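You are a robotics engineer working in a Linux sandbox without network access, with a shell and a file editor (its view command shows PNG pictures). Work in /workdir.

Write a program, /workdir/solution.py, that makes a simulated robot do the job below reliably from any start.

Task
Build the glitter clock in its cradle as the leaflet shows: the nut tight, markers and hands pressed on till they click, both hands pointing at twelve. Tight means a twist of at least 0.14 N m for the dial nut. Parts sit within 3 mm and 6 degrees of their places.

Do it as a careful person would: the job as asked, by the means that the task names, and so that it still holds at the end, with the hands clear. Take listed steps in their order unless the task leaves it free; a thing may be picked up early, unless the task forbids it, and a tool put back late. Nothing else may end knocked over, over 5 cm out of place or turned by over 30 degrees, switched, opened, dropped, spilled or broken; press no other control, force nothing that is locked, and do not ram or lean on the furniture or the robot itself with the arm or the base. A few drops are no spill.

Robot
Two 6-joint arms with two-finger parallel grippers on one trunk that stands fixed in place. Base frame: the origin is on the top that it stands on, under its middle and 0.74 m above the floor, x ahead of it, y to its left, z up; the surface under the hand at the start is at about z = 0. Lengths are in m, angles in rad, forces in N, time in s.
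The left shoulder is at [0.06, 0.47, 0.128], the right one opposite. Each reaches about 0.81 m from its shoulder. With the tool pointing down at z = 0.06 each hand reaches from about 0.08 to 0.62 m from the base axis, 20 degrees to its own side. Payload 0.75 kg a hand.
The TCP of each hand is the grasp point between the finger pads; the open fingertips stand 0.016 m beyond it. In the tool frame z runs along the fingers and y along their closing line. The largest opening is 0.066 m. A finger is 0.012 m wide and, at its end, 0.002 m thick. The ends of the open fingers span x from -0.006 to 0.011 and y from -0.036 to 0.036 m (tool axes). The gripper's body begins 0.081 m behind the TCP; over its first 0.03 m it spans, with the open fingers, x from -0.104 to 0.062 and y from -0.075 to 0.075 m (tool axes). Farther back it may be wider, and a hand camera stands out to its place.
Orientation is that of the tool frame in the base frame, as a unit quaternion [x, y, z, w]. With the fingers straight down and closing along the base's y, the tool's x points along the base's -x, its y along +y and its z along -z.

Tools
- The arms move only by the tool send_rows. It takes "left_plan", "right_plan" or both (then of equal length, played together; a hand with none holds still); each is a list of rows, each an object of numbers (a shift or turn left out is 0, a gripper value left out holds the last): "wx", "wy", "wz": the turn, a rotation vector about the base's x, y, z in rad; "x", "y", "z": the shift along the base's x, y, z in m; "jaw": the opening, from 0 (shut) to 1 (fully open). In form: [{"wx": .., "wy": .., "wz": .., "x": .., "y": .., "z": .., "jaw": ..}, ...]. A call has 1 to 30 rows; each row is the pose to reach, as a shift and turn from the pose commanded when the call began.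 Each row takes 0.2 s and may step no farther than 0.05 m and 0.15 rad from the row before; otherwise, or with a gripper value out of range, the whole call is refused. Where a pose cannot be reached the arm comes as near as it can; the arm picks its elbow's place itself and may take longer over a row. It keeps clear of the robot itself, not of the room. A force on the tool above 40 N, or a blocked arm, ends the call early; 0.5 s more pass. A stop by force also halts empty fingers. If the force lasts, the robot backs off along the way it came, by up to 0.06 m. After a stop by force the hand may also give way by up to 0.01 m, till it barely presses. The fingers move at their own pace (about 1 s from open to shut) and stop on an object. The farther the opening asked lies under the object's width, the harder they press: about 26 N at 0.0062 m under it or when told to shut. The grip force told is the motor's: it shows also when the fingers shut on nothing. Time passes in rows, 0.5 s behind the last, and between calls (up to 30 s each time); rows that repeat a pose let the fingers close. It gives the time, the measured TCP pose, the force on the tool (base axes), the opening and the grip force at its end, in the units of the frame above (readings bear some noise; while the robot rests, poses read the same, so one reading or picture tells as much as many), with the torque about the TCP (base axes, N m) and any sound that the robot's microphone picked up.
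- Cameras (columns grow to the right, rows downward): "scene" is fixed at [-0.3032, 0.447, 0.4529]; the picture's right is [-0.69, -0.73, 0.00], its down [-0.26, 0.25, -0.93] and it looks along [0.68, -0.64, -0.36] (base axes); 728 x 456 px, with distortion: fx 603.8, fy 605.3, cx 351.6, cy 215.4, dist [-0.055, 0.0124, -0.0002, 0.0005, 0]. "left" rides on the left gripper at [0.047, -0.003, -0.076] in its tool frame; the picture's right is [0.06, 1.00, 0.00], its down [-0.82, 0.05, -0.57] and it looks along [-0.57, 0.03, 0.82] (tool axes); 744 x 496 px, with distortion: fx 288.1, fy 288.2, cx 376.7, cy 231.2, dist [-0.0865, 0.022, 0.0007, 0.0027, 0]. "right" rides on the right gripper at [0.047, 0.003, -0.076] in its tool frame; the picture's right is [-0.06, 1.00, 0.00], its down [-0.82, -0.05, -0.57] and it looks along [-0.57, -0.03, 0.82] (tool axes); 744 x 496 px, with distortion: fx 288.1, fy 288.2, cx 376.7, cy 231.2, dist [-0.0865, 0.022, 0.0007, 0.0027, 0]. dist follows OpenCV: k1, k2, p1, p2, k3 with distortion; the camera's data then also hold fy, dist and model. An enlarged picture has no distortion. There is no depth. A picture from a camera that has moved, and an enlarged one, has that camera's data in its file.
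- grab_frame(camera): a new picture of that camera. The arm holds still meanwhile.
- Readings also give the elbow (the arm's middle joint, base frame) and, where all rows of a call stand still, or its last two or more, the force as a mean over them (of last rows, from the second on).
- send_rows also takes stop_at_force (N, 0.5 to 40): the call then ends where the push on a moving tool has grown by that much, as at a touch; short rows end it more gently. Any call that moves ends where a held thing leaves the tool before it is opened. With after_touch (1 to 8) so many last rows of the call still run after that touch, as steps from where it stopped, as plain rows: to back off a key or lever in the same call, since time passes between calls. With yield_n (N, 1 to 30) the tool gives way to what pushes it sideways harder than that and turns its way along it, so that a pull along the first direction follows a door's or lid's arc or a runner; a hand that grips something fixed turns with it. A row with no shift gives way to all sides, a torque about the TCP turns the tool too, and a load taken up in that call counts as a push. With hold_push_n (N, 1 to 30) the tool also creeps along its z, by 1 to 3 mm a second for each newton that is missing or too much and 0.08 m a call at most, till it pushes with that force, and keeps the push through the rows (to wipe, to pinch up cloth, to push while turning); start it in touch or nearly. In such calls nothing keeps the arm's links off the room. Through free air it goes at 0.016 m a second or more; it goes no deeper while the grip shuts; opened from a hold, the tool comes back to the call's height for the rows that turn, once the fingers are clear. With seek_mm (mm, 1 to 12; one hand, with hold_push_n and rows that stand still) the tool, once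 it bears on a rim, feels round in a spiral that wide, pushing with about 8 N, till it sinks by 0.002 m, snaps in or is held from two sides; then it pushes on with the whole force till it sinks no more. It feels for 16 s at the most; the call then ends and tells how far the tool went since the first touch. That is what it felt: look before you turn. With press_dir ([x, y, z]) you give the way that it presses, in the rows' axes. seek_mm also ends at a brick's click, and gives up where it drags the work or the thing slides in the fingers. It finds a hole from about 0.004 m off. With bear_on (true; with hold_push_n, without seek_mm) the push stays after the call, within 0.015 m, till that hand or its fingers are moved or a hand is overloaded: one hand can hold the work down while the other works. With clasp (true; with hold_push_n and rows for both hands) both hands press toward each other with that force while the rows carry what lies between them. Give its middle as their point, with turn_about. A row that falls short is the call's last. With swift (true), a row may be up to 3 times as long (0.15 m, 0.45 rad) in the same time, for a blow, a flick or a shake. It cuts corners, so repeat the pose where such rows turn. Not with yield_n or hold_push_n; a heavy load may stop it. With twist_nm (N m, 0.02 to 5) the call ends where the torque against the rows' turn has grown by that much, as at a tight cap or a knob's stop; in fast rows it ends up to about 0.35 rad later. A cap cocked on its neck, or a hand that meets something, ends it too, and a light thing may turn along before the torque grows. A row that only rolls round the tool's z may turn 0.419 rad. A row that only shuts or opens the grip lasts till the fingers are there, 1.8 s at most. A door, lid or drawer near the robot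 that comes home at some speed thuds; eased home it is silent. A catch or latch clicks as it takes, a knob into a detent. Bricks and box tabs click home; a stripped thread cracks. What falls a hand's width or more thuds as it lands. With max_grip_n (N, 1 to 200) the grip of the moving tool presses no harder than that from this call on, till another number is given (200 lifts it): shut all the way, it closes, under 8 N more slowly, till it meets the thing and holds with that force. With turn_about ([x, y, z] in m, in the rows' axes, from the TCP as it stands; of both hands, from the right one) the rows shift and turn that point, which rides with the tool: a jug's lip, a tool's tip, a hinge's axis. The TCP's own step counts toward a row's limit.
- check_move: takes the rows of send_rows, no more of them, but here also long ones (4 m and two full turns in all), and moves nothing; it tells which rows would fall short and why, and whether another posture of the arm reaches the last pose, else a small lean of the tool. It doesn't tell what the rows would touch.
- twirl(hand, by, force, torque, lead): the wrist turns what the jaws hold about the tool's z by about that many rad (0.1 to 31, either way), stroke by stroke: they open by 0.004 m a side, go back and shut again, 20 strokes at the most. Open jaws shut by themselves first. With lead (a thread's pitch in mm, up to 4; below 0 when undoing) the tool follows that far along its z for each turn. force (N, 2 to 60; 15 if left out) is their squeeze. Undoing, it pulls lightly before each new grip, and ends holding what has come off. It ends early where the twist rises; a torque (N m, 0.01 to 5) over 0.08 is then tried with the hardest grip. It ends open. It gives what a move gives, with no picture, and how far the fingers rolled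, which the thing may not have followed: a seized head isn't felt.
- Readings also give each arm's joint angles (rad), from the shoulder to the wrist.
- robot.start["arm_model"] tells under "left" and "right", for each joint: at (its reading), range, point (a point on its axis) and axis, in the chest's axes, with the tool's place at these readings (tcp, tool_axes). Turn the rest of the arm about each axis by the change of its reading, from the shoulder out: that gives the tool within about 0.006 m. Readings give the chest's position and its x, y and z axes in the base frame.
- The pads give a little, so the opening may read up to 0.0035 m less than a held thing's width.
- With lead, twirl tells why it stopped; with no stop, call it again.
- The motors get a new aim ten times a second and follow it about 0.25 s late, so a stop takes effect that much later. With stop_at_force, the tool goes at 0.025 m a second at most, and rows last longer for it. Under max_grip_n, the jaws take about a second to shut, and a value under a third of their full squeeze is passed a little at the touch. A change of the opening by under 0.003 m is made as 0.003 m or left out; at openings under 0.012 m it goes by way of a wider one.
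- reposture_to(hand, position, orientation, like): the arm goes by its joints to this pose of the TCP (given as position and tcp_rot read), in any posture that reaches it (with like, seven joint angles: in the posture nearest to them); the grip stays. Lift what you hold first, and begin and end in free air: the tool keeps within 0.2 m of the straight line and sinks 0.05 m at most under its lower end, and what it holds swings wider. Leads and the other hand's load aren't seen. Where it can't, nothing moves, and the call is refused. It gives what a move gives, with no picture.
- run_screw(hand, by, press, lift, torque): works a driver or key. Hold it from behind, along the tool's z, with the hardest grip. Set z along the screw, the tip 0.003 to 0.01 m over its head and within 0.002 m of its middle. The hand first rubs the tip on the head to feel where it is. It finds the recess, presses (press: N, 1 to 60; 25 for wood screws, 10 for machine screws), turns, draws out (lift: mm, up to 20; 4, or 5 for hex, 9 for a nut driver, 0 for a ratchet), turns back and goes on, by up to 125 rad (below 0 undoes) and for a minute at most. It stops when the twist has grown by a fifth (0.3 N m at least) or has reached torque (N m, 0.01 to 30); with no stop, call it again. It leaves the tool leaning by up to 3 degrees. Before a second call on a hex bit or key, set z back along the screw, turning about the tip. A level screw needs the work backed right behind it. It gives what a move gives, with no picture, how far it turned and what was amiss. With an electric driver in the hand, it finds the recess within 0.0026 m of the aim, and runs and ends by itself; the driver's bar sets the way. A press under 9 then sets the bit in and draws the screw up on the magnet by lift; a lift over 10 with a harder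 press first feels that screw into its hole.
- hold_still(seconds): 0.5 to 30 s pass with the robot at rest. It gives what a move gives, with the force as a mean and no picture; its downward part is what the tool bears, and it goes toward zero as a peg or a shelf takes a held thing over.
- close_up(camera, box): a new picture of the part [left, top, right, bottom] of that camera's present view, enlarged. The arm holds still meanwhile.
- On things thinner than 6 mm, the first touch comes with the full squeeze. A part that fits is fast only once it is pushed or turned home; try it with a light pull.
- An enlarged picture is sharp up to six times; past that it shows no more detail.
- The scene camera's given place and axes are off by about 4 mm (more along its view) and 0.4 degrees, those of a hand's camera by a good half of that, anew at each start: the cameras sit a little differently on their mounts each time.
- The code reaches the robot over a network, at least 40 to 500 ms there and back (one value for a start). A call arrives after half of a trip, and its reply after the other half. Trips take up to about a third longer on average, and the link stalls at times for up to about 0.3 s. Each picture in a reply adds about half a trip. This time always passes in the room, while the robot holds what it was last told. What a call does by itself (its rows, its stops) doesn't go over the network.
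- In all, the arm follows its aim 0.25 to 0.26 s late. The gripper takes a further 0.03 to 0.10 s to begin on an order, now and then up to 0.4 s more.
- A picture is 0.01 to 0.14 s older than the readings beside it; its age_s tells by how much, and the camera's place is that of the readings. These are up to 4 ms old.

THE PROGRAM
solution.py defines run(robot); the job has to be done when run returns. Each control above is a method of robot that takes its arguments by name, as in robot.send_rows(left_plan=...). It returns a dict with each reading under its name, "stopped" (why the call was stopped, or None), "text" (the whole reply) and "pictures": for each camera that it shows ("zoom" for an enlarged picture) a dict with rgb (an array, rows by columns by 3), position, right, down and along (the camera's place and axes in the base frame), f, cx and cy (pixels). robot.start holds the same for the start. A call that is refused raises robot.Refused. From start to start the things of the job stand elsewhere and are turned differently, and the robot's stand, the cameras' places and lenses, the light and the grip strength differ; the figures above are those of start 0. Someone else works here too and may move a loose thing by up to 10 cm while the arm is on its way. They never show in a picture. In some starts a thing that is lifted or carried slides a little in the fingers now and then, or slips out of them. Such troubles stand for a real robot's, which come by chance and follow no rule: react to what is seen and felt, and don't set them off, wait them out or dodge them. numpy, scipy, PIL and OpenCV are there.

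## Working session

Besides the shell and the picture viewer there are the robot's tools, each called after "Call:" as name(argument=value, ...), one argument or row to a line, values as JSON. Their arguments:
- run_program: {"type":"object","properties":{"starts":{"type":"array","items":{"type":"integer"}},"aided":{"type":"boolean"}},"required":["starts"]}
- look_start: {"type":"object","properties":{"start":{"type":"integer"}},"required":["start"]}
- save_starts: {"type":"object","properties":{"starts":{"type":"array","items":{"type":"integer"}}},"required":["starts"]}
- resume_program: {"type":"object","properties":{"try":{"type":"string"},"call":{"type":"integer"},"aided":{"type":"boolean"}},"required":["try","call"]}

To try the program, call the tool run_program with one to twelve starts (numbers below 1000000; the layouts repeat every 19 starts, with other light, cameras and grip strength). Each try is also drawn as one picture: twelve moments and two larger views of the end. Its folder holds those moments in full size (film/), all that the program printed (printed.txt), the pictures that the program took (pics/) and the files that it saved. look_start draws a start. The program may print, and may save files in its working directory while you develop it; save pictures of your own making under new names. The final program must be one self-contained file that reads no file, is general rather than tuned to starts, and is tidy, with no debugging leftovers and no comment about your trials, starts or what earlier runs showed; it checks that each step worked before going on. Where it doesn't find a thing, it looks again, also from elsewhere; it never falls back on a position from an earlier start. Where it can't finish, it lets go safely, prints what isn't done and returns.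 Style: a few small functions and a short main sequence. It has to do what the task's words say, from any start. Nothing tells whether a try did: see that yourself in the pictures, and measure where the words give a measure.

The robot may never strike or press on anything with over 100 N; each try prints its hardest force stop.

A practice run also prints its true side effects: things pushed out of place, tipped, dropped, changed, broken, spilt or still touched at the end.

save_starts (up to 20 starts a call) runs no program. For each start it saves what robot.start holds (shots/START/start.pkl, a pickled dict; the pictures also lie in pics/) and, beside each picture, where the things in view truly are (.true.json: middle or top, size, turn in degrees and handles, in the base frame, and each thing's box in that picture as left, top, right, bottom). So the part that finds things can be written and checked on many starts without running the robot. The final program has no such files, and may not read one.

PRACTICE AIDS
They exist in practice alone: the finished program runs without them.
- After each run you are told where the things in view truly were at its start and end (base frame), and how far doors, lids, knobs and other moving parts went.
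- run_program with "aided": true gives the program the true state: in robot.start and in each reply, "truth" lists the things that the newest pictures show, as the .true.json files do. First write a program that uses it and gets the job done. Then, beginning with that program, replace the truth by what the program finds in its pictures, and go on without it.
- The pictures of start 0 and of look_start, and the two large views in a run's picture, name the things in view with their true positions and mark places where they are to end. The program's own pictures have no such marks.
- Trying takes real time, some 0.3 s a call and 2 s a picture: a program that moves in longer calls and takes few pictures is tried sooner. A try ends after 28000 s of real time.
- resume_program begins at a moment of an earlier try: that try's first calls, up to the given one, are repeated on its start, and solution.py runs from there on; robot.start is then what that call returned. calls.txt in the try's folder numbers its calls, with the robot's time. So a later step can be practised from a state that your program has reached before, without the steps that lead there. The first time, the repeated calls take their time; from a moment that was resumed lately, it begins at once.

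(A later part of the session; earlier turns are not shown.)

```bash
cd /workdir; cat dev/src/g_skills.py
```

```text
from f_parts import *  # DEV


# ---------------------------------------------------------------- taking and putting down

# How each part is held, in mm: where the fingertips go, its width there, and the opening to come with.
GRIPS = {MOVEMENT: ((0, 0, 10), 56, 66), SHAFT: ((0, 0, 24), 8, 66), DIAL: ((76.15, 0, 5), 8.5, 17.5),
         NUT: ((0, 2.8, 2), 21.8, 33), LARGE: ((0, 0, 7.5), 15.8, 27), SMALL: ((0, 0, 7.5), 12.6, 24),
         **dict.fromkeys(HANDS, ((0, 0, 2), 15.8, 27)), HUB: ((0, 0, 4.8), 15.8, 27)}


def hover(shape):
    """How far over its grip the fingers are well clear of a part."""
    return max(np.vstack(shape.bulk)[:, 2].max() - GRIPS[shape.kind][0][2] * MM, 0.008) + 0.02


def grasps(shape, pitches, handle=None):
    """Tool poses for gripping a part or a handle on it, in the frame of its kind, and what each one costs."""
    handle, pitches = handle or shape.kind, np.array(pitches) * DEG
    if shape in LYING:
        leans, sunk = np.array([-40, -27, -14, 0, 10, 20, 27, 34, 40, 46]) * DEG, turns(2) @ pose((0, 0, -2 * MM))
        by_its_sides = spin(0, -leans)[:, None] @ sunk @ downward(np.pi / 2)
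        by_its_ends = spin(1, pitches[::2])[:, None] @ sunk @ downward(0)
        tools = inv(shape.laying) @ pose((0, 0, shape.radius)) @ np.vstack([by_its_sides, by_its_ends])
        costs = np.r_[np.minimum(((leans - 35 * DEG) / (20 * DEG)) ** 2, 3), 7 + pitches[::2] ** 2]
        return tools.reshape(-1, 4, 4), np.repeat(costs, 2)
    yaws = np.arange(0, 360, 90 if handle is DIAL else 180 if handle is MOVEMENT or shape in TOPPLED and handle in HANDS else 15) * DEG
    yaws = yaws[np.abs(np.sin(yaws)) < 0.6] if handle in HANDS else yaws
    pitched = downward(-np.pi / 2, pitches) @ pose(np.outer(pitches, (-7 * MM, 0, 0)))
    tools = spin(2, yaws)[:, None, None] @ pose(np.array(GRIPS[handle][0]) * MM) @ turns(1 + (handle is DIAL))[:, None] @ pitched
    costs = (pitches / (15 * DEG)) ** 2 + (handle in HANDS) * 10 * np.sin(yaws)[:, None, None] ** 2 + 12 * (handle is HUB)
    if shape in OVERTURNED and handle in HANDS:
        costs = np.minimum(((tools[..., 1, 2] + 0.65) / 0.1) ** 2, 3)
    return inv(shape.laying) @ tools.reshape(-1, 4, 4), np.broadcast_to(costs, tools.shape[:3]).ravel()


Plan = collections.namedtuple("Plan", "cost grasp goal")


def plan(arm, thing, goals, goal_costs=0.0, pitches=(0,), handle=None, base=None):
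    """The best grasp of a thing together with the best of its goal poses for that grasp, or None.

    If the goals are on a base, the hand's camera should not face away from that.
    """
    def awkwardness(tools):
        return sum(arm.awkwardness(raised(tools, height), GRIPS[thing.shape.kind][2] * MM, [thing])
                   for height in (0, 6 * MM, hover(thing.shape)))

    tools, costs = grasps(thing.shape, pitches, handle)
    costs, best = costs + awkwardness(thing.pose @ thing.shape.laying @ tools), Plan(np.inf, None, None)
    for index in costs.argsort()[:14]:
        if costs[index] < best.cost and len(goals):
            totals = costs[index] + goal_costs + awkwardness(goals @ tools[index])
            if base:
                behind = moved(inv(goals @ tools[index]), base.place[None])[:, 0, 0]
                totals += (np.maximum(behind, 0) / 0.04) ** 2 + 0.2 * CHANCE.random(len(goals))
            if totals.min() < best.cost:
                best = Plan(totals.min(), tools[index], goals[totals.argmin()])
    log("  plan", thing.shape.name, arm.side, np.round(best.cost, 1), np.round(costs.min(), 1))  # DEV
    return best if np.isfinite(best.cost) else None


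def look_at_load(arm):
    """Measure how the load sits in the fingers; a clock hand may have rolled in them, the movement slid down."""
    load, guesses = arm.load, [arm.load.pose]
    if load.shape in HANDS:
        rolled = load.pose @ spin(2, np.arange(-63, 64, 7) * DEG)
        guesses.extend(rolled[abs((inv(arm.tool) @ rolled)[:, 1, 1]) < 0.55])
    if load.shape is MOVEMENT:
        guesses.extend(raised(load.pose, height * MM) for height in range(-16, 17, 4))
    picture = arm.picture(load.middle, load.shape.size.max() / 2 + 0.008, of_load=True)
    slack = (3, 1, 3, 6, 6, 6) if load.shape is DIAL else (2, 0.4, 1.2, 1.5, 4, 3)
    fits = [Fit([picture], load.shape, guess, slack, (4, 2.5, 1.5, 1, 0.7), pivot=inv(arm.hold)) for guess in guesses]
    fit = max(fits, key=lambda fit: fit.match + (0.1 if load.shape in HANDS else 0.2) * (fit is fits[0]))
    log("   hold", np.round(to_vector(inv(arm.tool) @ fit.pose @ inv(arm.hold)) * 1e3, 1), round(fit.match, 2), arm.width)  # DEV
    load.pose, arm.hold = fit.pose, inv(arm.tool) @ fit.pose


def grab(arm, thing, grasp):
    """Go over a thing, look once more where it is, and grip it."""
    shape = thing.shape
    _, width, opening = GRIPS[SHAFT if shape is MOVEMENT and grasp[2, 3] > shape.height else shape.kind]
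    grasp, thing.sure = shape.laying @ grasp, False
    arm.travel(raised(thing.pose @ grasp, hover(shape)), opening * MM)
    picture = arm.picture(thing.middle, shape.size.max() / 2 + 0.012)
    fit = Fit([picture], shape, thing.pose, (3, 3, 0.7, 1, 1, 5), (4, 2.5, 1.5, 1))
    log("   hover", np.round(difference(fit.pose, thing.pose) * 1e3, 1), round(fit.match, 2))  # DEV
    if fit.match < (0.15 if thing.askew else 0.3):
        raise Trouble(f"the {shape.name} is no longer where it was")
    thing.pose = fit.pose
    tool = thing.pose @ grasp
    for _ in range(4):
        arm.glide(raised(tool, 0.013))
        arm.settle(raised(tool, 0.013), MM)
        arm.glide(tool, step=0.005)
        log("   down", np.round(difference(arm.tool, tool) * 1e3, 1))  # DEV
        if (arm.tool - tool)[2, 3] < 5 * MM:
            arm.settle(tool, 1.4 * MM, 2)
        if norm((arm.tool - tool)[:3, 3]) < 3.8 * MM:
            break
    arm.grip(0)
    log("   gripped", arm.width, np.round(difference(arm.tool, tool) * 1e3, 1))  # DEV
    if abs(arm.width / MM - (HUB.height / MM if shape in EDGEWISE else width)) > 4:
        arm.grip(opening * MM)
        raise Trouble(f"the fingers did not get hold of the {shape.name}")
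    centring = pose((0, (inv(grasp) - inv(arm.tool) @ thing.pose)[1, 3], 0))
    arm.hold, arm.held_width = centring @ inv(arm.tool) @ thing.pose @ shape.laying, arm.width
    arm.load, thing.shape, thing.askew = thing, shape.kind, False


def take(arm, thing, grasp):
    grab(arm, thing, grasp)
    arm.glide(raised(arm.tool, 0.045 if thing.shape is DIAL else 0.03), step=0.006)
    look_at_load(arm)


def let_go(arm):
    thing, arm.load = arm.load, None
    arm.grip(GRIPS[thing.shape][2] * MM)
    arm.glide(raised(arm.tool, hover(thing.shape)), step=0.006)


def carry(arm, goal, height):
    arm.travel(raised(goal, height) @ inv(arm.hold), step=0.025)


def set_down(arm, grasp, goal):
    """Put the load down, with the hand turned as planned even if the load has shifted in it."""
    thing, tool = arm.load, goal @ grasp
    arm.travel(raised(tool, 0.025), step=0.025)
    look_at_load(arm)
    tool[:3, 3] += (goal - tool @ arm.hold)[:3, 3]
    arm.settle(raised(tool, 0.006), 2 * MM, 3)
    if arm.lower(tool) > 7 * MM:
        raise Trouble(f"something is in the way of the {thing.shape.name}")
    let_go(arm)
    middle = thing.middle * (1, 1, 0)
    thing.pose = goal if thing.shape is DIAL else pose(middle) @ spin(2, heading(goal)) @ pose(-thing.shape.middle * (1, 1, 0))


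def releases(shape):
    """How to let go of a part gripped in this attitude so that it ends upright: tilts (degrees), height (mm), cost."""
    if shape in OVERTURNED:
        return [(62, 0, 54, 0), (55, 0, 62, 0.5), (68, 0, 45, 1)]
    if shape in EDGEWISE:
        return [(0, 50, 12, 0), (0, -50, 12, 0)]
    return [(0, 0, 0, 0)] + [(-8, 0, 0, 0.6), (-15, 0, 0, 2.2)] * (shape in LYING)


def free_places(arm, builder, thing, shape):
    """Poses on the bare table, handy for the builder, in which the arm might put a thing down, and their costs."""
    clearance = 0.035 + max(shape.size[:2]) / 2
    spots = GROUND[::4, ::4].reshape(-1, 3)
    spots = spots[(spots[:, 0] > 0.07) & (norm(spots - builder.shoulder, axis=1) < 0.58)]
    spots = spots[arm.scene.gap(spots[:, None] + (0, 0, clearance), [thing]) > clearance - MM / 10]
    reach, own_reach = (norm((spots - each.shoulder)[:, :2], axis=1) for each in (builder, arm))
    upright = pose(spots + (0, 0, 0.01)) @ downward(builder.bearing(spots.T))
    costs = (np.min([builder.awkwardness(upright @ turn, 0.035, [thing]) for turn in turns(4)], 0, initial=np.inf)
             + ((reach - 0.42) / 0.12) ** 2 + 30 * np.maximum(own_reach - 0.55, 0) + 4 * norm(spots - thing.place, axis=1)
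             + CHANCE.random(len(spots)))
    best = [index for index in costs.argsort()[:24:2] if np.isfinite(costs[index])]
    about_x, about_y, heights, extra = np.tile(releases(shape.kind if shape in TOPPLED else thing.shape), (18, 1)).T
    attitudes = turns(18).repeat(len(extra) // 18, 0) @ spin(0, about_x * DEG) @ spin(1, about_y * DEG) @ shape.laying
    points = moved(attitudes, np.vstack(shape.kind.solids))
    attitudes[:, :3, 3] -= np.c_[(points.max(1) + points.min(1))[:, :2] / 2, points[..., 2].min(1) - heights * MM]
    goals, costs = (pose(spots[best])[:, None] @ attitudes).reshape(-1, 4, 4), (costs[best, None] + extra).ravel()
    if shape in TOPPLED and best:
        tools, grasp_costs = grasps(shape, [-40, 0, 40] if shape in OVERTURNED else [0])
        handiest = tools[grasp_costs.argsort()[:2]]
        costs += 6 + np.min([builder.awkwardness(goals @ tool, 0.027, [thing], ample=0.015) for tool in handiest], 0, initial=8)
    return goals, costs


# ---------------------------------------------------------------- joining parts

def sight(arm, base, point, radius):
    """Settle from one picture, past the load, just where a part of the clock is."""
    fit = Fit([arm.picture(point, radius)], base.shape, base.pose, (4, 4, 1, 0.3, 0.3, 3), (6, 2.5, 1), 300)
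    log("   sight", np.round(difference(fit.pose, base.pose) * 1e3, 1), round(fit.match, 2), round(fit.support))  # DEV
    if fit.match < 0.1:
        base.sure = False
        raise Trouble(f"the {base.shape.name} is no longer where it was")
    arm.scene.move(base, fit.pose)


def aim(arm, base, seat, heights):
    """Hold the load right over its seat on the base, by looking at both from ever lower heights."""
    for height in heights:
        arm.settle(raised(base.pose @ seat, height) @ inv(arm.hold), MM, 3)
        look_at_load(arm)
        sight(arm, base, (base.pose @ seat)[:3, 3], 0.1 if base.shape is CRADLE else 0.05)


def tip_in(arm, goal):
    """Put the movement into its pocket corner first, sliding it against the walls as it comes level; tells if it is in."""
    aside, heights, tilts = np.array([(2, 14, 5), (2, 11, 5), (2, 8.5, 5), (2, 6.2, 5), (2, 6.2, 5), (0, 6.2, 5), (-1.5, 6.2, 5),
                                      (-1.5, 5, 4), (-1.7, 3.5, 2.7), (-2, 2, 1.3), (-2, 0.5, 0), (-2, -1, 0)]).T
    tools = goal @ from_vector(np.c_[aside * MM, aside * MM, heights * MM, tilts * DEG, -tilts * DEG, 0 * tilts]) @ inv(arm.hold)
    arm.settle(tools[0])
    arm.feel(tools[1:])
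    log("   tipped", np.round(difference(arm.tool @ arm.hold, goal) * 1e3, 1), arm.force)  # DEV
    return (arm.tool @ arm.hold - goal)[2, 3] < 3 * MM


THREAD = 37.5  # How far the nut turns freely before it meets the dial, in rad.


def twist(arm):
    """The torque with which the wrist turns clockwise, from its reading and from how far it trails its aim."""
    return (arm.reply[arm.side + "_torque"][2] + 11.5 * (arm.aimed - arm.joints)[5] - 0.02) / 2


def best_stroke(arm, dial, opening):
    """The grasp of the nut from which the wrist can turn farthest, and how far that is."""
    tools = turns(72) @ pose((0, TIP[0], FACE + 6 * MM)) @ downward(-np.pi / 2)
    angles = arm.joints_for(dial.pose @ tools)[:, 5]
    clock = [thing for thing in arm.scene.things if thing.fitted]
    free = np.isfinite(arm.awkwardness(dial.pose @ tools, opening, clock, least=0.01)) & (abs(angles) < 2.3)
    spans = [np.min(angles[~free & (angles > angle)], initial=2.3) - angle - 0.1 for angle in angles] * free
    if spans.max() < 0.8:
        raise Trouble("there is no room to turn the nut")
    return tools[spans.argmax()], spans.max()


def wrench(arm):
    """Turn on in small steps till the nut is tight or the fingers slip on it; tells the greatest twist."""
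    twists = []
    for _ in range(7):
        arm.roll(0.15, 0.1)
        twists.append(twist(arm))
        log("    twist", round(twist(arm), 2), arm.width)  # DEV
        peak, firm = max(twists), sum(each > 0.17 for each in twists)
        if peak > 0.25 or firm >= 3 or firm and twists[-1] < peak - 0.06:
            break
    return peak


def tighten(arm, dial, nut):
    """Run the nut down its thread in long strokes and finish with short ones, pushing so that the cradle stays put."""
    opening, snug, peaks = GRIPS[NUT][2] * MM, False, []
    tool, span = best_stroke(arm, dial, opening)
    arm.anchor()
    arm.travel(raised(dial.pose @ tool, 0.03), opening)
    for _ in range(int(THREAD / span) + 15):
        left = 0 if snug else THREAD - nut.turned
        sight(arm, dial, dial.middle, 0.05)
        arm.settle(raised(dial.pose @ tool, -min(nut.turned / 12, 2.5) * MM), MM if left > 0.5 else 0.6 * MM)
        start = arm.joints[5]
        arm.grip(0)
        if abs(arm.width / MM - GRIPS[NUT][1] + 1) > 2.5:
            arm.grip(opening)
            raise Trouble("the nut is not on its thread")
        push = 6 if left > 0.5 else 10
        arm.push(push / 2, push)
        if left > 0.5:
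            snug = stopped = arm.roll(min(span, left), 0.15 if left < 10 else 0.38, twist_nm=0.12)
        else:
            stopped, peak = False, wrench(arm)
            snug = peak > 0.14
            peaks += [peak] * int(snug)
        if not stopped:
            arm.push(-push)
        nut.turned += arm.joints[5] - start
        log("   stroke", round(nut.turned, 1), np.round(peaks, 2).tolist(), np.round((inv(dial.pose) @ arm.tool @ pose(-TIP * (1, 0, 0)))[:3, 3] * 1e3, 1))  # DEV
        arm.grip(opening)
        if stopped:
            arm.anchor()
        arm.roll(start - arm.joints[5])
        if sum(peak > 0.22 for peak in peaks) >= 2 or len(peaks) >= 4:
            break
    arm.glide(raised(arm.tool, 0.03))
    if max(peaks, default=0) < 0.19:
        raise Trouble("the nut does not get tight")


# Heights over the dial's underside, in mm: of the rim that a part has to get past, and of where it comes to rest.
SEATS = {NUT: (29.8, 14.5), LARGE: (10, 5), SMALL: (10, 5), HOUR_HAND: (29.8, 21), MINUTE_HAND: (35.8, 30)}


def insert(arm, dial, seat, tries):
    """Line the load up with its seat, a little aside after failed tries, and lower it.

    Tells how far it has got past the rim; sliding off sideways does not count as that.
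    """
    depth = np.subtract(*SEATS[arm.load.shape]) * MM
    arm.glide(raised(dial.pose @ seat, depth + 8 * MM) @ inv(arm.hold), step=0.005)
    aim(arm, dial, seat, [depth + 8 * MM])
    aside = (tries > 1) * 0.7 * MM * np.array([np.cos(2.4 * tries), np.sin(2.4 * tries), 0])
    tool = pose(aside) @ dial.pose @ seat @ inv(arm.hold)
    arm.settle(raised(tool, depth + 2 * MM), 0.45 * MM, 8)
    arm.lower(raised(tool, max(depth - 8 * MM, 0) if arm.load.shape in HANDS else 0))
    miss = difference(arm.tool, tool)
    return depth - miss[2] - max(norm(miss[:2]) - 1.5 * MM, 0)


def press_from_above(arm, dial, seat, part, force):
    """Press on a part that stands loose in its seat, with the fingertips together or, for a hand, astride the pin."""
    sight(arm, dial, part.middle, 0.05)
    part.pose = dial.pose @ seat
    tool = pose(part.place + (0, 0, part.shape.height), arm.tool[:3, :3])
    arm.glide(raised(tool, 0.012), opening=7 * MM if part.shape in HANDS else 0, rest=8)
    arm.settle(raised(tool, 4 * MM), 0.6 * MM, 6)
    arm.lower(tool)
    arm.press(force)
    arm.glide(raised(tool, 0.02), step=0.005)


def turn_on_pin(arm, goal, hand):
    """Grip a hand that sits on its pin by the hub, turn it to its goal and press; tells if it can be gripped."""
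    move = plan(arm, hand, goal[None])
    if move:
        grab(arm, hand, move.grasp)
        look_at_load(arm)
        arm.glide(hand.pose @ spin(2, -heading(inv(goal) @ hand.pose)) @ inv(arm.hold), step=0.004)
        arm.press(30)
    return bool(move)


def grip_afresh(arm, dial, seat, hand):
    """Take a hand that is still loose on its pin anew; it may swing as it is let go."""
    for count in range(3):
        picture, goal = arm.picture(hand.middle, hand.shape.radius), dial.pose @ seat
        fit = best_fit([picture], hand.shape, goal @ turns(45), (2, 2, 3, 3, 3, 5), (4, 2, 1))
        hand.pose = fit.pose if fit.match > 0.25 else goal
        log("  loose hand", np.round(difference(fit.pose, goal) * 1e3, 1), round(fit.match, 2))  # DEV
        if arm.snapped or count and abs(heading(inv(goal) @ hand.pose)) < 2 * DEG or not turn_on_pin(arm, goal, hand):
            return
        let_go(arm)


def release(arm, dial, seat):
    """Let go of a part in its seat, and press on it from above unless it has clicked; failing that, it is loose."""
    part = arm.load
    let_go(arm)
    for force in (29, 34, 38):
        if not arm.snapped and part.shape in HANDS:
            grip_afresh(arm, dial, seat, part)
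        part.pose, part.sure, part.askew, part.fitted = dial.pose @ seat, True, True, False
        if not arm.snapped:
            press_from_above(arm, dial, seat, part, force)
    if not arm.snapped:
        raise Trouble(f"the {part.shape.name} has not clicked")
    part.fitted, part.askew = True, False


def click_in(arm, dial, seat):
    """Press the load into its seat on the dial till it clicks, and let it go."""
    shape, depth, arm.snapped = arm.load.shape, np.subtract(*SEATS[arm.load.shape]) * MM, False
    carry(arm, dial.pose @ seat, depth + 25 * MM)
    aim(arm, dial, seat, [depth + 20 * MM])
    for tries in range(10):
        depth = insert(arm, dial, seat, tries)
        if depth > 0.7 * MM or tries:
            arm.press(min(27 + 2 * tries, 33))
        log("   pressed", tries, round(depth * 1e3, 1), arm.snapped)  # DEV
        if arm.snapped or depth > (1.6 + (shape in HANDS) - 0.1 * tries) * MM:
            return release(arm, dial, seat)
    raise Trouble(f"the {shape.name} does not go in")
```

```bash
cd /workdir; cat dev/src/c_arm.py; cat dev/x3.py; cat dev/full_stub.py
```

```text
from b_vision import *  # DEV


# ---------------------------------------------------------------- the arm

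class Trouble(Exception):
    """A step did not work out as it should."""


FULL_OPENING, SAFE_HEIGHT = 0.066, 0.065
ROW_KEYS = ("x", "y", "z", "wx", "wy", "wz")
HOME, WRIST = np.array([0, 0.05, -0.1, 0, 1.62, 0]), np.array([-0.05, 0, -0.15, 1])
# What the readings miss: the shoulder's place and lean, joint zeros, sag under gravity, the camera's mount.
ERROR_SPREAD = np.repeat([0.008, 0.005, 0.04, 0.015, 0.004, 0.005], [3, 2, 6, 4, 3, 3])
FRICTION, FRICTION_PER_REACH = np.array([1.5, 2, 4, 2.5, 3.5, 1]) / 1000, np.array([0, 35, 8, 0, 0, 0]) / 1000
# How far each joint's aim must lead, per N m at the shoulder, for a push straight down.
GIVE = np.array([0, 1, 0.37, 0, 0, 0]) / 215
# Cuts through a finger, in mm: z, least and greatest x, its inner and outer side beyond half the opening.
FINGER = [(0, -5.5, 5.5, 0, 2), (-5, -7.5, 6.6, 0.5, 4), (-10, -9.4, 7.7, 1, 6.3), (-16, -11.7, 9, 1.5, 9),
          (-26, -15.5, 11, 2.6, 13.3), (-36, -19.5, 13, 3.8, 17.5), (-52, -26, 16.5, 5.5, 24.5), (-72, -32, 25, 7.5, 28)]
BODY = MM * np.array([(x, y, -93) for x in (-27, 21) for y in range(-78, 79, 26)]
                     + [(x, y, -111) for x in (-112, -85, -58) for y in (-28, 0, 28)]
                     + [(x, y, z) for x, z in ((47, -76), (64, -89)) for y in (-14, 14)]
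                     + [(x, y, z) for x in (-40, 35) for y in (-40, 40) for z in (-145, -215)])
# The robot keeps its hand this far from a block of these half sizes at the foot of its arm.
FOOT_DISTANCE, FOOT = 0.097, np.array([0.029, 0.022, 0.042])


def finger_points(opening, side, margin=0.0):
    return np.array([(x * MM + np.sign(x) * margin, side * (opening / 2 + y), z * MM + margin)
                     for z, low, high, inner, outer in FINGER for x in (low, 0, high)
                     for y in (inner * MM - margin, outer * MM + margin)])


def gripper_points(opening):
    return np.vstack([finger_points(opening, -1), finger_points(opening, 1), BODY])


class Arm:
    """One arm. Poses given to it and by it are true ones; it turns them into readings with its error model."""

    def __init__(self, robot, side, scene):
        self.robot, self.side, self.scene = robot, side, scene
        self.shoulder = np.array([0.06, 0.47 if side == "left" else -0.47, 0.128])
        self.errors, self.tint, self.calibrated, self.rounds = np.zeros(21), np.ones(3), False, 0
        self.partner, self.load, self.hold, self.held_width, self.snapped = None, None, None, 0.0, False
        self.shunned = []
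        self.note(robot.start)
        self.aimed = self.joints
        self.mount = inv(self.reading) @ camera_pose(robot.start["pictures"][side])

    def note(self, reply):
        """Take over the readings of a reply; tells why the call was stopped, if it was."""
        side = self.side
        axes = Rotation.from_quat(reply[side + "_tcp_rot"]).as_matrix()
        self.reading = pose(reply[side + "_position"], axes) @ pose(TIP)
        self.joints, self.width = solve_joints(self.reading, self.shoulder), reply[side + "_width"]
        self.force, self.reply = np.array(reply[side + "_ft_force"]), reply
        text = reply.get("text", "")
        if "snap" in text or "pop" in text:
            self.snapped = text.rfind("snap") > text.rfind("pop")
        stopped = reply.get("stopped") or "out of reach" * ("out of reach" in text)
        if stopped:
            self.aimed = self.joints
        if self.load:
            self.follow_load()
        return stopped

    def follow_load(self):
        """Move the load along with the hand. When the movement slips, the fingers may catch it again by its shaft."""
        load = self.load
        load.pose = self.tool @ self.hold
        if self.width < 0.7 * self.held_width:
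            self.width = self.held_width = self.robot.hold_still(seconds=1.5)[self.side + "_width"]
            if self.width > 1.5 * MM:
                self.hold = pose((0, 0, 0.025 * (load.shape is MOVEMENT))) @ self.hold
            else:
                self.load, load.pose, load.askew = None, levelled(load.pose, 0), load.shape in (MOVEMENT, DIAL)
            raise Trouble(f"the {load.shape.name} has slipped {'in' if self.load else 'out of'} the fingers")

    def true_tool(self, joints, errors=None):
        errors = self.errors if errors is None else errors
        frames, angles = link_frames(joints, self.shoulder), joints + errors[5:11]
        for index in range(1, 5):
            lever = frames[-1][..., :3, 3] - frames[index - 1][..., :3, 3]
            angles[..., index] += errors[10 + index] * np.cross(frames[index][..., :3, LINKS[index][0]], lever)[..., 2]
        return pose(self.shoulder) @ from_vector([*errors[:5], 0]) @ link_frames(angles, np.zeros(3))[-1]

    def true_camera(self, joints, errors=None):
        errors = self.errors if errors is None else errors
        return self.true_tool(joints, errors) @ self.mount @ from_vector(errors[15:])

    @property
    def tool(self):
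        return self.true_tool(self.joints)

    def joints_for(self, tool):
        joints = wanted = solve_joints(tool, self.shoulder, 0.997)
        for _ in range(3):
            joints = joints + wrapped(wanted - solve_joints(self.true_tool(joints), self.shoulder))
        return joints

    def bearing(self, point):
        return np.arctan2(point[1] - self.shoulder[1], point[0] - self.shoulder[0])

    def points(self, joints, opening):
        """Points all over the gripper and what it holds, in these postures."""
        load = [moved(self.hold, solid[::1 + len(solid) // 40]) for solid in self.load.shape.bulk] if self.load else []
        return moved(self.true_tool(joints), np.vstack([gripper_points(opening), *load]))

    def gap(self, joints, opening, ignore=()):
        """How clear of everything the gripper, its load and the arm are in these postures."""
        frames = link_frames(joints, self.shoulder)
        elbow = (frames[1] @ pose((-UPPER_ARM[0], 0, 0)))[..., None, :3, 3]
        past_foot = np.abs(moved(frames[-1], gripper_points(FULL_OPENING)) - self.shoulder * (1, 1, 0)) - FOOT
        return np.min([self.scene.gap(self.points(joints, opening), (*ignore, self.load)), self.scene.room_gap(elbow) - 0.06,
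                       norm(np.maximum(past_foot, 0), axis=-1).min(-1) - FOOT_DISTANCE], 0)

    def awkwardness(self, tools, opening, ignore=(), least=0.0005, ample=0.008):
        """How strained, cramped or near to a pose that failed each of these tool poses is; infinite if impossible."""
        joints, total = self.joints_for(tools), np.full(tools.shape[:-2], np.inf)
        valid = ((joints > JOINT_LOW) & (joints < JOINT_HIGH)).all(-1)
        valid &= solve_joints(tools, self.shoulder)[..., 2] > JOINT_LOW[2]
        if valid.any():
            gaps = self.gap(joints[valid], opening, ignore)
            strain = (np.maximum(np.abs(joints[valid] - HOME) - (9, 0.8, 0.8, 0.6, 0.7, 1.6), 0) ** 2).sum(1)
            total[valid] = np.where(gaps < least, np.inf, strain + 4 * ramp(gaps, ample, least) ** 2)
        for tool in self.shunned:
            total += 20 * ramp(norm((tools - tool) @ WRIST, axis=-1), 0.1, 0.03)
        return total

    def in_steps(self, start, goal, step):
        """Postures from one to another, so close together that the tool moves no more than a step between them."""
        tools = link_frames(np.linspace(start, goal, 11), self.shoulder)[-1]
        moves = difference(tools[1:], tools[:-1])
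        count = max(norm(moves[:, :3], axis=1).max() / step, norm(moves[:, 3:], axis=1).max() / min(0.14, 4 * step))
        return np.linspace(start, goal, int(10 * count) + 2)[1:]

    def send(self, aims, opening=None, **options):
        """Change the joints' aims as these do from their first; tells why the arm was stopped, if it was."""
        aims = np.array(aims) - aims[0] + self.aimed
        path = link_frames(aims, self.shoulder)[-1] @ pose(-TIP)
        for first in range(0, len(path) - 1, 22):
            rows = [dict(zip(ROW_KEYS, step)) for step in difference(path[first + 1:first + 23], path[first]).tolist()]
            if opening is not None:
                rows[0]["jaw"] = float(np.clip(opening / FULL_OPENING, 0, 1))
            self.aimed = aims[first + len(rows)]
            stopped = self.note(self.robot.send_rows(**{self.side + "_plan": rows}, **options))
            if stopped:
                return stopped

    def anchor(self):
        """Command the present pose outright, so that the joints' aims are known exactly."""
        self.aimed, tcp = self.joints, self.reading @ pose(-TIP)
        self.note(self.robot.reposture_to(hand=self.side, position=tcp[:3, 3].tolist(), like=self.reply[self.side + "_joint angles"],
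                                          orientation=Rotation.from_matrix(tcp[:3, :3]).as_quat().tolist()))

    def roll(self, angle, step=0.38, **options):
        """Turn the last joint alone."""
        angles = np.r_[np.linspace(0, angle, int(abs(angle) / step) + 2), angle]
        return self.send(np.outer(angles, np.eye(6)[5]), **options)

    def play(self, postures, rest, opening=None, **options):
        """Send the arm through these postures, leading each joint by the angle that its friction swallows."""
        reach = norm(link_frames(postures[-1], np.zeros(3))[-1][:2, 3])
        friction, lead, aims = FRICTION + reach * FRICTION_PER_REACH, np.zeros(6), [self.joints]
        for before, after in zip([self.joints, *postures], postures):
            lead = np.clip(lead + 20 * (after - before), -friction, friction)
            aims.extend(self.in_steps(aims[-1], after + lead, 0.046))
        return self.send(aims + aims[-1:] * rest + [postures[-1]], opening, **options)

    def route(self, tool, opening, margin):
        """Postures that lead to a pose through free air, rising toward the home posture as far as is needed."""
        ends, routes = np.array([self.joints, self.joints_for(tool)]), []
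        for blend in (0, 0.1, 0.2, 0.35, 0.6, 1):
            corners = [ends[0], *(ends + blend * (HOME - ends) * (0, 1, 1, 1, 1, 0)), ends[1]]
            probes = np.vstack([self.in_steps(a, b, 0.008) for a, b in zip([ends[0], *corners], corners)])
            gaps, heights = self.gap(probes, opening), self.points(probes, opening)[..., 2].min(1)
            away = norm(self.true_tool(probes)[:, None, :2, 3] - self.true_tool(ends)[:, :2, 3], axis=2)
            lack = max((np.minimum((gaps[[0, -1]] - MM + away / 6).min(1), margin) - gaps).max(),
                       (np.minimum((heights[[0, -1]] - 5 * MM + away / 2).min(1), SAFE_HEIGHT) - heights).max())
            routes.append((lack, corners))
            if lack < 0:
                break
        lack, corners = min(routes, key=lambda route: route[0])
        lack > 0 and log("  CRAMPED", round(lack * 1e3, 1), [round(route[0] * 1e3) for route in routes])  # DEV
        if lack > margin + 0.01:
            raise Trouble(f"the {self.side} arm has no free way")
        return corners

    def travel(self, tool, opening=None, step=0.035, margin=0.015):
        corners = self.route(tool, max(self.width, opening or 0), margin)
        legs = [self.in_steps(a, b, step) for a, b in zip(corners, corners[1:]) if norm(a - b) > 0]
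        stopped = self.play(np.vstack(legs or corners[-1:]), 3, opening)
        if stopped:
            self.shunned.append(tool)
            raise Trouble(f"the {self.side} arm was stopped on its way: {stopped}")

    def glide(self, tool, step=0.01, rest=4, opening=None, **options):
        """Go straight to a near pose; tells why the arm was stopped, if it was."""
        start = self.tool
        move = to_vector(inv(start) @ tool)
        count = int(max(norm(move[:3]) / step, norm(move[3:]) / min(0.13, 10 * step))) + 1
        joints = self.joints_for(start @ from_vector(np.linspace(0, 1, count + 1)[1:, None] * move))
        return self.play(joints, rest, opening, **options)

    def settle(self, tool, tolerance=0.7 * MM, tries=5):
        """Creep up to a pose until the soft joints have really got there."""
        for _ in range(tries):
            miss = difference(tool, self.tool)
            log("   settle", np.round(miss * 1e3, 1))  # DEV
            if norm(miss[:2]) < tolerance and abs(miss[2]) < 3 * tolerance and norm(miss[3:]) < 1.5 * DEG:
                return
            if self.glide(tool):
                raise Trouble("the hand met something")

    def feel(self, tools):
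        """Go through poses that something may keep the hand from, and stop pressing on it afterwards."""
        joints = self.joints_for(tools)
        if self.play(joints, 3):
            raise Trouble("the hand met something")
        self.send([joints[-1], self.joints])

    def lower(self, tool):
        """Come gently down to a pose; tells how far above it the hand has stayed."""
        height = (self.tool - tool)[2, 3] - 2 * MM
        self.feel(pose([(0, 0, z) for z in np.linspace(height, -MM, int(abs(height) / (3 * MM)) + 2)]) @ tool)
        log("   lower", np.round(difference(self.tool, tool) * 1e3, 1), self.force)  # DEV
        return (self.tool - tool)[2, 3]

    def push(self, *forces):
        """Add these forces, one after the other, to a push straight down: the soft joints aim past the touch."""
        return self.send(np.outer([0, *forces], norm(self.reading[:2, 3] - self.shoulder[:2]) * GIVE))

    def press(self, force):
        self.push(*force * np.array([0.3, 0.55, 0.75, 0.9, 1, 1, 1, 1, 0.6, 0.3, 0, 0, 0]))

    def grip(self, opening, **options):
        self.play(self.joints[None], 5, opening, **options)

    def develop(self, data):
        """The picture for a camera's data, with the camera where it truly was."""
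        joints = solve_joints(camera_pose(data) @ inv(self.mount), self.shoulder)
        fingers = [moved(self.true_tool(joints), finger_points(data["opening"], side, MM)) for side in (-1, 1)]
        picture = Picture(data, self.true_camera(joints), self.tint, fingers)
        picture.data, picture.joints = data, joints
        return picture

    def picture(self, target=None, radius=None, of_load=False):
        """A wide picture, or an enlarged one of what lies within a radius round the target."""
        if target is None:
            data = self.robot.grab_frame(camera=self.side)["pictures"][self.side]
        else:
            lens = Picture(self.robot.start["pictures"][self.side], self.true_camera(self.joints))
            middle, half = np.clip(lens.project(target), 40, lens.size - 40), radius * lens.pixels_per_metre(target)
            corners = np.clip(middle + np.outer((-1, 1), (1.2, 1)) * max(half, 41), 0, lens.size - 1)
            data = self.robot.close_up(camera=self.side, box=corners.astype(int).ravel().tolist())["pictures"]["zoom"]
        log_picture(self, data)  # DEV
        picture = self.develop({**data, "opening": self.width})
        if self.load and not of_load:
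            picture.hide(self.load.solids(MM if radius else 5 * MM))
        return picture

    def view(self, target, distance, yaws, slants, drops, costs=0.0, least=0.02):
        """The best tool pose that shows the target from this distance, or None.

        The line of sight has a yaw and a slant from the vertical; `drop` puts it below the picture's middle.
        """
        yaws, slants, drops, costs = (grid.ravel() for grid in np.broadcast_arrays(yaws, slants, drops, costs))
        sight = 35 * DEG + drops
        behind = np.c_[np.sin(sight), 0 * sight, -np.cos(sight)] * distance - self.mount[:3, 3]
        tools = pose(target) @ downward(self.bearing(target) + yaws, slants - sight) @ pose(behind)
        costs = costs + self.awkwardness(tools, FULL_OPENING, least=least, ample=least + 0.02)
        return tools[costs.argmin()] if np.isfinite(costs.min()) else None
"""dev: induced mishaps"""
from x2 import *
import c_arm
START=int(os.getcwd().split('start')[-1]) if 'start' in os.getcwd() else 0
DROPS=[]  # [kind, travel number, fraction]
_travel=Arm.travel
def travel(self,tool,opening=None,step=0.035,margin=0.015):
    for d in DROPS:
        if self.load and self.load.shape is d[0]:
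            d[1]-=1
            if d[1]==0:
                corners=self.route(tool,self.width,margin); P=np.vstack([self.in_steps(a,b,0.015) for a,b in zip(corners,corners[1:]) if norm(a-b)>0])
                n=max(int(len(P)*d[2]),1); load=self.load; self.load=None
                self.play(P[:n],0); self.play(P[n-1:n+2],0,self.width+0.012); self.play(self.joints[None],3,0); self.load=load
                log('INDUCED DROP',d[0].name,self.tool[:3,3]*1e3); self.note(self.reply)
    return _travel(self,tool,opening,step,margin)
Arm.travel=travel
def spoil(R,kind,mode):
    work_with(R); t=find(R,kind)
    if norm(t.place-R.shoulder)>.5: bring_nearer(R,t); work_with(R); t=find(R,kind)
    if mode=='over':
        t.shape=OVERTURNED[HANDS.index(kind)]; bring_nearer(R,t)
    else:
        goals,costs=free_places(R,R,t,kind); goals=(pose((0,0,.016))@goals[:,None]@spin(0,np.array([80,88])*DEG)[:,None][0]@spin(2,np.array([-25,25])*DEG)); 
        m=plan(R,t,goals.reshape(-1,4,4),np.repeat(costs,2),(-50,-40,40,50))
        if m: take(R,t,m.grasp); set_down(R,m.grasp,m.goal)
    log('SPOILED',kind.name,mode)
import sys; sys.path.insert(0,'/workdir/dev')
from x2 import *
cv2.setNumThreads(1); LIMIT[:]=2600,4000; quiet('settle')
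def run(robot):
    robot,st,R,L=begin(robot); go(robot,st,R)
```

```bash
cd /workdir; cat dev/src/f_parts.py; cat dev/t64.py; cat dev/s.sh
```

```text
from e_survey import *  # DEV


# ---------------------------------------------------------------- finding the parts

CHANCE = np.random.default_rng(1)


def look_at(arm, target, distance, yaw, slant):
    """Bring the hand's camera as near to this view of the target as the arm allows."""
    asides, slants = np.arange(-90, 91, 15)[:, None, None], np.array([0, -12, 12, 24])[:, None]
    for factor in (1, 1.3, 1.8):
        tool = arm.view(target, distance * factor, yaw + asides * DEG, (slant + slants) * DEG,
                        np.array([8, 20]) * DEG, (asides / 30) ** 2 + (slants / 12) ** 2 + np.array([0, 0.7]), 0.025)
        if tool is not None:
            return arm.travel(tool, FULL_OPENING)
    raise Trouble(f"the {arm.side} hand cannot get a view")


def in_plain_view(picture, thing):
    sight = thing.middle - picture.camera[:3, 3]
    pixels = picture.project(np.vstack(thing.solids(4 * MM)))
    return norm(sight[:2]) < -1.15 * sight[2] and norm(sight) < 0.5 and picture.shows(pixels).all()


def still_there(picture, thing):
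    points = moved(thing.pose, thing.shape.solids[0] * 0.6 + thing.shape.solids[0].mean(0) * 0.4)
    return picture.likeness(thing.shape.material, picture.sample(picture.project(points)[None])).mean() > 0.15


def unknown(material, length, width):
    return Shape("unknown", material, [slab(length / MM, width / MM, 0.45 * width / MM, (0, 16))])


def sightings(scene, picture):
    """A box round each gold or black patch that is of the size of a small part, or may be a piece of a lost one."""
    dial = scene.the(DIAL)
    face = dial.place + (0, 0, FACE)
    for material, level in itertools.product((gold, black), [0] + [face[2]] * dial.fitted):
        colour, neck = (gold, 1) if material is gold else (jet if level else black, 5)
        for blob in blobs(picture, colour, level + 8 * MM, 7 * MM, neck):
            place = np.array([*blob.middle, level])
            on_dial = norm(picture.on_level(picture.project(place + (0, 0, 8 * MM)), face[2]) - face) < DIAL.radius
            in_the_open = min(look_up(scene.room, place), look_up(scene.cloth, place)) > 0.004 and -0.03 < place[0] < 0.66
            piece = material is scene.missing and blob.width > 6 * MM and norm((place - face)[:2]) < 0.14
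            sized = (piece or blob.whole and blob.width > 9 * MM) and blob.width < 0.032 and blob.length < 0.075
            socket = colour is jet and picture.likeness(jet, blob.colours).mean() < 0.55
            if sized and in_the_open and on_dial == (level > 0) and not socket:
                yield Thing(unknown(material, blob.length, blob.width), pose(place) @ spin(2, blob.direction), picture.camera[:3, 3])


def overlap(thing, other):
    return (thing.shape.material is other.shape.material
            and thing.shape.distance(moved(inv(thing.pose), other.middle[None]))[0] < 5 * MM)


def spot_best(scene, pictures, shape, level):
    """The best fit for a large thing; a fallen dial may lie on the table or on its stand, or lean on something."""
    dial, restings = scene.the(DIAL), [(level, 0)]
    if shape is MOVEMENT:
        pictures = [copy.copy(picture) for picture in pictures]
        for picture in pictures:
            picture.hide([solid for thing in (*scene.fixed, dial) for solid in thing.solids()])
    if shape is DIAL and dial and dial.askew:
        restings += [(0, 0), (STAND.height, 0), (0.032, 22 * DEG)]
    fits = [fit for picture in pictures for resting in restings for fit in spot(picture, shape, *resting)
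            if fit.match > 0.45 and look_up(scene.room, fit.pose[:3, 3]) > 0.02]
    return max(fits, key=lambda fit: fit.support * fit.match, default=None)


def notice(scene, picture):
    """Bring the scene up to date with a wide picture; tells which small things in it are not settled yet."""
    dial, movement = scene.the(DIAL), scene.the(MOVEMENT)
    for thing in map(scene.the, (TRAY, DIAL) if dial.fitted else BIG):
        fit = spot_best(scene, [picture], thing.shape, thing.place[2])
        if (fit and norm(fit.pose[:2, 3] - thing.place[:2]) > 0.015 + 0.3 * max(0.7 - fit.match, 0)
                and fit.support > 40 + Fit([picture], thing.shape, thing.pose, LOOSELY, (5, 3), 240).support):
            log("  MOVED", thing.shape.name, thing.place * 1e3, fit.pose[:3, 3] * 1e3, fit.match, fit.support)  # DEV
            thing.sure, thing.askew = False, thing.askew and thing is dial
            scene.move(thing, fit.pose if thing.askew else levelled(fit.pose, thing.place[2]))
    picture = copy.copy(picture)
    picture.hide([solid for thing in (*scene.fixed, scene.the(CRADLE), movement) for solid in thing.solids(3 * MM)], dial.solids())
    picture.hide([moved(dial.pose, NUMERAL), *movement.solids(3 * MM)[-2:]]
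                 + [solid for thing in scene.things if thing.fitted and thing.shape not in BIG for solid in thing.solids(3 * MM)])
    for thing in scene.loose():
        if in_plain_view(picture, thing) and not (thing.sure and still_there(picture, thing)):
            scene.things.remove(thing)
    fresh = [new for new in sightings(scene, picture) if not any(old.sure and overlap(old, new) for old in scene.loose())]
    scene.things += [new for new in fresh if not any(overlap(old, new) for old in scene.loose())]
    return fresh


def likelihood(pictures, shape, frame):
    """How well each picture on its own shows this shape at about this pose, roughly and in detail."""
    rough = [Fit([picture], shape, frame, (1.5, 1.5, 1.5, 3, 3, 3), (2.5, 1.5, 1.5), 80) for picture in pictures]
    fine = [Fit(fit.pictures, shape, fit.pose, (1, 1, 1, 3, 3, 3), (1, 0.5, 0.4)) for fit in rough]
    return np.mean([fit.match for fit in rough + fine])


def guesses_for(shape, seen, level):
    """Poses in which a part would cover the patch that was seen; glare may have hidden either end of a hand."""
    count = 8 if shape in LYING else 2 if shape.kind in HANDS else 1
    spare = (shape.size[1] - seen.shape.size[0]) / 2
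    for turn in turns(count):
        frame = pose((*seen.middle[:2], level)) @ spin(2, heading(seen.pose) + np.pi / 2) @ turn
        rays = moved(frame, np.vstack(shape.solids)) - seen.seen_from
        patch = moved(inv(seen.pose), seen.seen_from + rays * (seen.middle - seen.seen_from)[2] / rays[:, 2:])
        frame = pose(-seen.pose[:3, :2] @ (patch.max(0) + patch.min(0))[:2] / 2) @ frame
        yield from frame @ pose([(0, spare, 0), (0, -spare, 0)] if shape.kind in HANDS and spare > 3 * MM else [(0, 0, 0)])


def recognise(pictures, seen, level):
    """The part and pose that explain best what these close pictures show of a thing, and how well.

    A clock hand that does not clearly lie flat may be propped up on something, overturned or on its edge.
    """
    def consider(shape, slack, doubt=0.0, props=(pose(),)):
        guesses = [guess @ prop for each in seen[-3:] for guess in guesses_for(shape, each, level) for prop in props]
        best = best_fit(pictures, shape, guesses, slack, (6, 4, 2.5, 1.5, 1), 80).pose
        return [(likelihood(pictures, shape, frame) - doubt, shape, frame)
                for frame in [best] + [best @ spin(2, np.pi)] * (shape in LYING)]

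    flat, propped = (5, 5, 3 if level > 0.01 else 1.5, 10 if level else 1, 1, 25), (5, 5, 8, 15, 6, 25)
    found = [entry for shape in ROUND + HANDS + [POCKETED] * int(0 < level < 0.01) + LYING
             if shape.material is seen[0].shape.material for entry in consider(shape, flat)]
    for hand in [shape for match, shape, _ in found if shape in HANDS and 0.15 < match < 0.7]:
        found += consider(hand, propped, 0.05, [pose((0, 0, 7 * MM)) @ spin(0, -10 * DEG), spin(0, 12 * DEG)])
        found += [entry for shape in TOPPLED if shape.kind is hand for entry in consider(shape, flat, 0.05)]
    log("   recognise", [(entry[1].name, float(round(entry[0], 2))) for entry in found])  # DEV
    return max(found, key=lambda entry: entry[0])


def examine(arm, thing):
    """Look at a small thing from close by and from several sides, to settle what it is and how it lies."""
    def look(yaw):
        look_at(arm, target, 0.2, yaw, 30)
        near = [other for other in notice(scene, arm.picture())
                if other.shape.material is material and norm(other.middle - target) < 0.03]
        seen.extend(sorted(near, key=lambda other: norm(other.middle - target))[:1])
        latest = (seen or [thing])[-1]
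        pictures.append(arm.picture(latest.middle, latest.shape.size.max() / 2 + 0.014))
        return latest.middle

    scene, pictures, material, aside = arm.scene, [], thing.shape.material, CHANCE.uniform(-10, 10)
    seen = [copy.copy(thing)] * (thing.shape.name == "unknown" and thing.seen_from is not None)
    target, thing.sure, from_afar = thing.middle, False, len(seen)
    thing.setbacks += 0.1
    for yaw in (aside - 55, aside + 55):
        target = look(yaw * DEG)
    if seen:
        match, shape, frame = recognise(pictures, seen, scene.level(target))
        if shape in LYING:
            look(wrapped(2 * (heading(frame) - arm.bearing(target))) / 2)
            match, shape, frame = recognise(pictures, seen, scene.level(target))
        if match < 0.35:
            shape, frame = unknown(material, 0.02, 0.02), levelled(pose(target), frame[2, 3])
        thing.shape, thing.pose = shape, frame
        fitted = any(other.fitted and other.shape not in BIG and overlap(other, thing) for other in scene.things)
        thing.sure = (match >= 0.35 or len(seen) > from_afar) and not fitted
        log("  examined", thing.shape.name, np.round(thing.middle * 1e3, 1), round(heading(thing.pose) / DEG), round(match, 2))  # DEV
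    stale = [other for other in scene.loose() if not other.sure and any(overlap(other, each) for each in (thing, *seen))]
    scene.things = [other for other in scene.things if other not in (thing, *stale)] + [thing] * thing.sure


def trace(arm, movement):
    """Find a fallen movement, which may lie aslant or on top of something, by its gold shaft amid black."""
    spots = movement.place * (1, 1, 0) + MM * np.moveaxis(np.mgrid[-100:101:2, -100:101:2, 16:70:2], 0, -1).reshape(101, -1, 3)
    pictures, votes = [], 0
    for yaw in (-75 * DEG, 0, 75 * DEG):
        look_at(arm, movement.middle, 0.24, yaw, 25)
        picture = arm.picture(movement.middle, 0.11)
        pixels, scale = picture.project(spots), picture.pixels_per_metre(movement.middle)
        layer = (cv2.GaussianBlur(picture.likeness(gold), (0, 0), 2 * MM * scale)
                 * cv2.GaussianBlur(picture.likeness(black) * picture.clear, (0, 0), 12 * MM * scale))
        votes = votes + np.log(0.02 + cv2.remap(layer, pixels.astype(np.float32), None, cv2.INTER_LINEAR))
        pictures.append(picture)
    leans = np.array([pose(), *(turns(6) @ spin(0, 20 * DEG))])
    guesses = (pose(spots.reshape(-1, 3)[votes.argmax()]) @ leans[:, None] @ turns(16) @ pose((0, 0, -0.02))).reshape(-1, 4, 4)
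    for keep, reaches in ((12, (8, 5, 3)), (4, (8, 5, 3, 2)), (1, (5, 3, 2, 1.5))):
        fits = sorted((Fit(pictures, MOVEMENT, guess, (3, 3, 3, 12, 12, 15), reaches, 100) for guess in guesses),
                      key=lambda fit: -fit.match)
        guesses = [fit.pose for fit in fits[:keep]]
    log("  traced", to_vector(fits[0].pose) * 1e3, round(fits[0].match, 2))  # DEV
    movement.sure = fits[0].match > 0.23
    movement.pose = fits[0].pose if movement.sure else levelled(arm.scene.the(CRADLE).pose, 0)
    return movement.sure


def measure(arm, thing):
    """Look at the cradle, the movement or the dial from two sides, and settle its pose; tells if it is there."""
    shape, pictures = thing.shape, []
    if thing.askew and shape is MOVEMENT:
        return trace(arm, thing)
    for yaw in (-55 * DEG, 55 * DEG):
        look_at(arm, thing.middle, shape.radius + 0.14, yaw, 15)
        wide = arm.picture()
        fit = spot_best(arm.scene, [wide], shape, thing.place[2]) or Fit([wide], shape, thing.pose, LOOSELY, (8, 5, 3))
        if fit.match < 0.45:
            return False
        if norm(fit.pose[:2, 3] - thing.place[:2]) > 0.006:
            pictures = []
        arm.scene.move(thing, fit.pose if thing.askew else levelled(fit.pose, thing.place[2]))
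        notice(arm.scene, wide)
        pictures.append(arm.picture(thing.middle, shape.radius + 0.02))
    guesses = [thing.pose @ spin(2, turn * np.pi / 2) for turn in range(1 if shape is DIAL else 4)]
    fit = best_fit(pictures, shape, guesses, (10, 10, 1, 0.5, 0.5, 10), (8, 4, 2, 1), 300)
    arm.scene.move(thing, fit.pose)
    thing.sure = fit.match > 0.4
    if shape is CRADLE and not thing.fitted:
        thing.pose = max((fit.pose @ spin(2, turn * np.pi / 2) for turn in range(4)),
                         key=lambda frame: sum(wall_contrast(picture, frame) for picture in pictures))
    log("  measured", shape.name, np.round(thing.place * 1e3, 1), round(heading(thing.pose) / DEG, 1), round(fit.match, 2))  # DEV
    return thing.sure


def search(arm):
    """Look round once more, and give what could not be made out before another chance."""
    for thing in arm.scene.loose():
        thing.sure &= thing.shape.name != "unknown"
    for picture in look_round(arm):
        notice(arm.scene, picture)


def locate(arm, shape):
    """The cradle, the movement or the dial, with its pose settled."""
    thing = arm.scene.the(shape)
    if not thing.sure and not measure(arm, thing):
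        thing.askew = shape is not CRADLE and not thing.fitted
        raise Trouble(f"the {shape.name} cannot be made out")
    return thing


def find(arm, kind):
    """The handiest loose part of this kind, seen from close by, or None; what lies on the dial comes first."""
    def unlikeliness(thing):
        sides = np.sort(thing.shape.size[:2]) - np.sort(kind.size[:2])
        size = 0 if thing.shape.kind is kind else norm(np.maximum(np.abs(sides - (0, 4 * MM)) - (2 * MM, 6 * MM), 0))
        return (norm(thing.place - arm.shoulder) + 30 * size + thing.setbacks
                - 0.5 * (thing.shape.kind is kind) - 1.5 * (thing.place[2] > 0.03))

    for _ in range(20):
        thing = min((thing for thing in arm.scene.loose() if thing.shape.material is kind.material
                     and (thing.shape.kind is kind or not thing.sure)), key=unlikeliness, default=None)
        if thing is None or thing.sure:
            return thing
        examine(arm, thing)


def comb(arm, kind):
    """Find a lost part on or beside the clock, where only a piece of it may show."""
    scene, known = arm.scene, list(arm.scene.things)
    try:
        scene.missing = kind.material
        for yaw in CHANCE.uniform(-20, 20) + np.array([-70, 0, 70]):
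            look_at(arm, scene.the(DIAL).middle, 0.24, yaw * DEG, 25)
            notice(scene, arm.picture())
        return find(arm, kind)
    finally:
        scene.missing, scene.things = None, [thing for thing in scene.things if thing in known or thing.shape.name != "unknown"]
from o import *
np.set_printoptions(precision=2,suppress=True,linewidth=200)
ims=[]
for name,k in (('066_start44',259),('066_start44',261),('066_start48',334),('066_start48',336)):
    r=Run(name); p=r.pic(k); T=[t[1] for t in p.things if t[0]=='hour hand'][0]; hold=inv(p.tool)@T; out=[]
    fits=[Fit([p],HOUR_HAND,T@spin(2,a*DEG),(2,.4,1.2,1.5,4,3),(4,2.5,1.5,1,.7),pivot=inv(hold)) for a in range(-49,50,7)]
    print(name,k,[(round(heading(inv(T)@f.pose)/DEG),round(float(f.match),2),round(f.support)) for f in fits])
    for f in sorted(fits,key=lambda f:-f.match)[:1]+[fits[10 if k==259 else 13 if k==261 else 8]]:
        im=show(p); im[~p.clear]+=np.uint8([40,0,0]); ims.append(draw(p,HOUR_HAND,f.pose,im=im))
mont(ims,4,(400,330))
#!/bin/bash
# brief log summary of runs
for d in /workdir/runs/$1*; do echo "== $d"; grep -v "^  pic " $d/log.txt | grep -E "${2:-TROUBLE|FAILED|FINISHED|Error|MOVED|REACH|\] stopped.*(force|blocked|left)|thud|crack|examined unknown|pointing}" | cut -c1-200; grep STEP $d/log.txt | tail -1; done
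```

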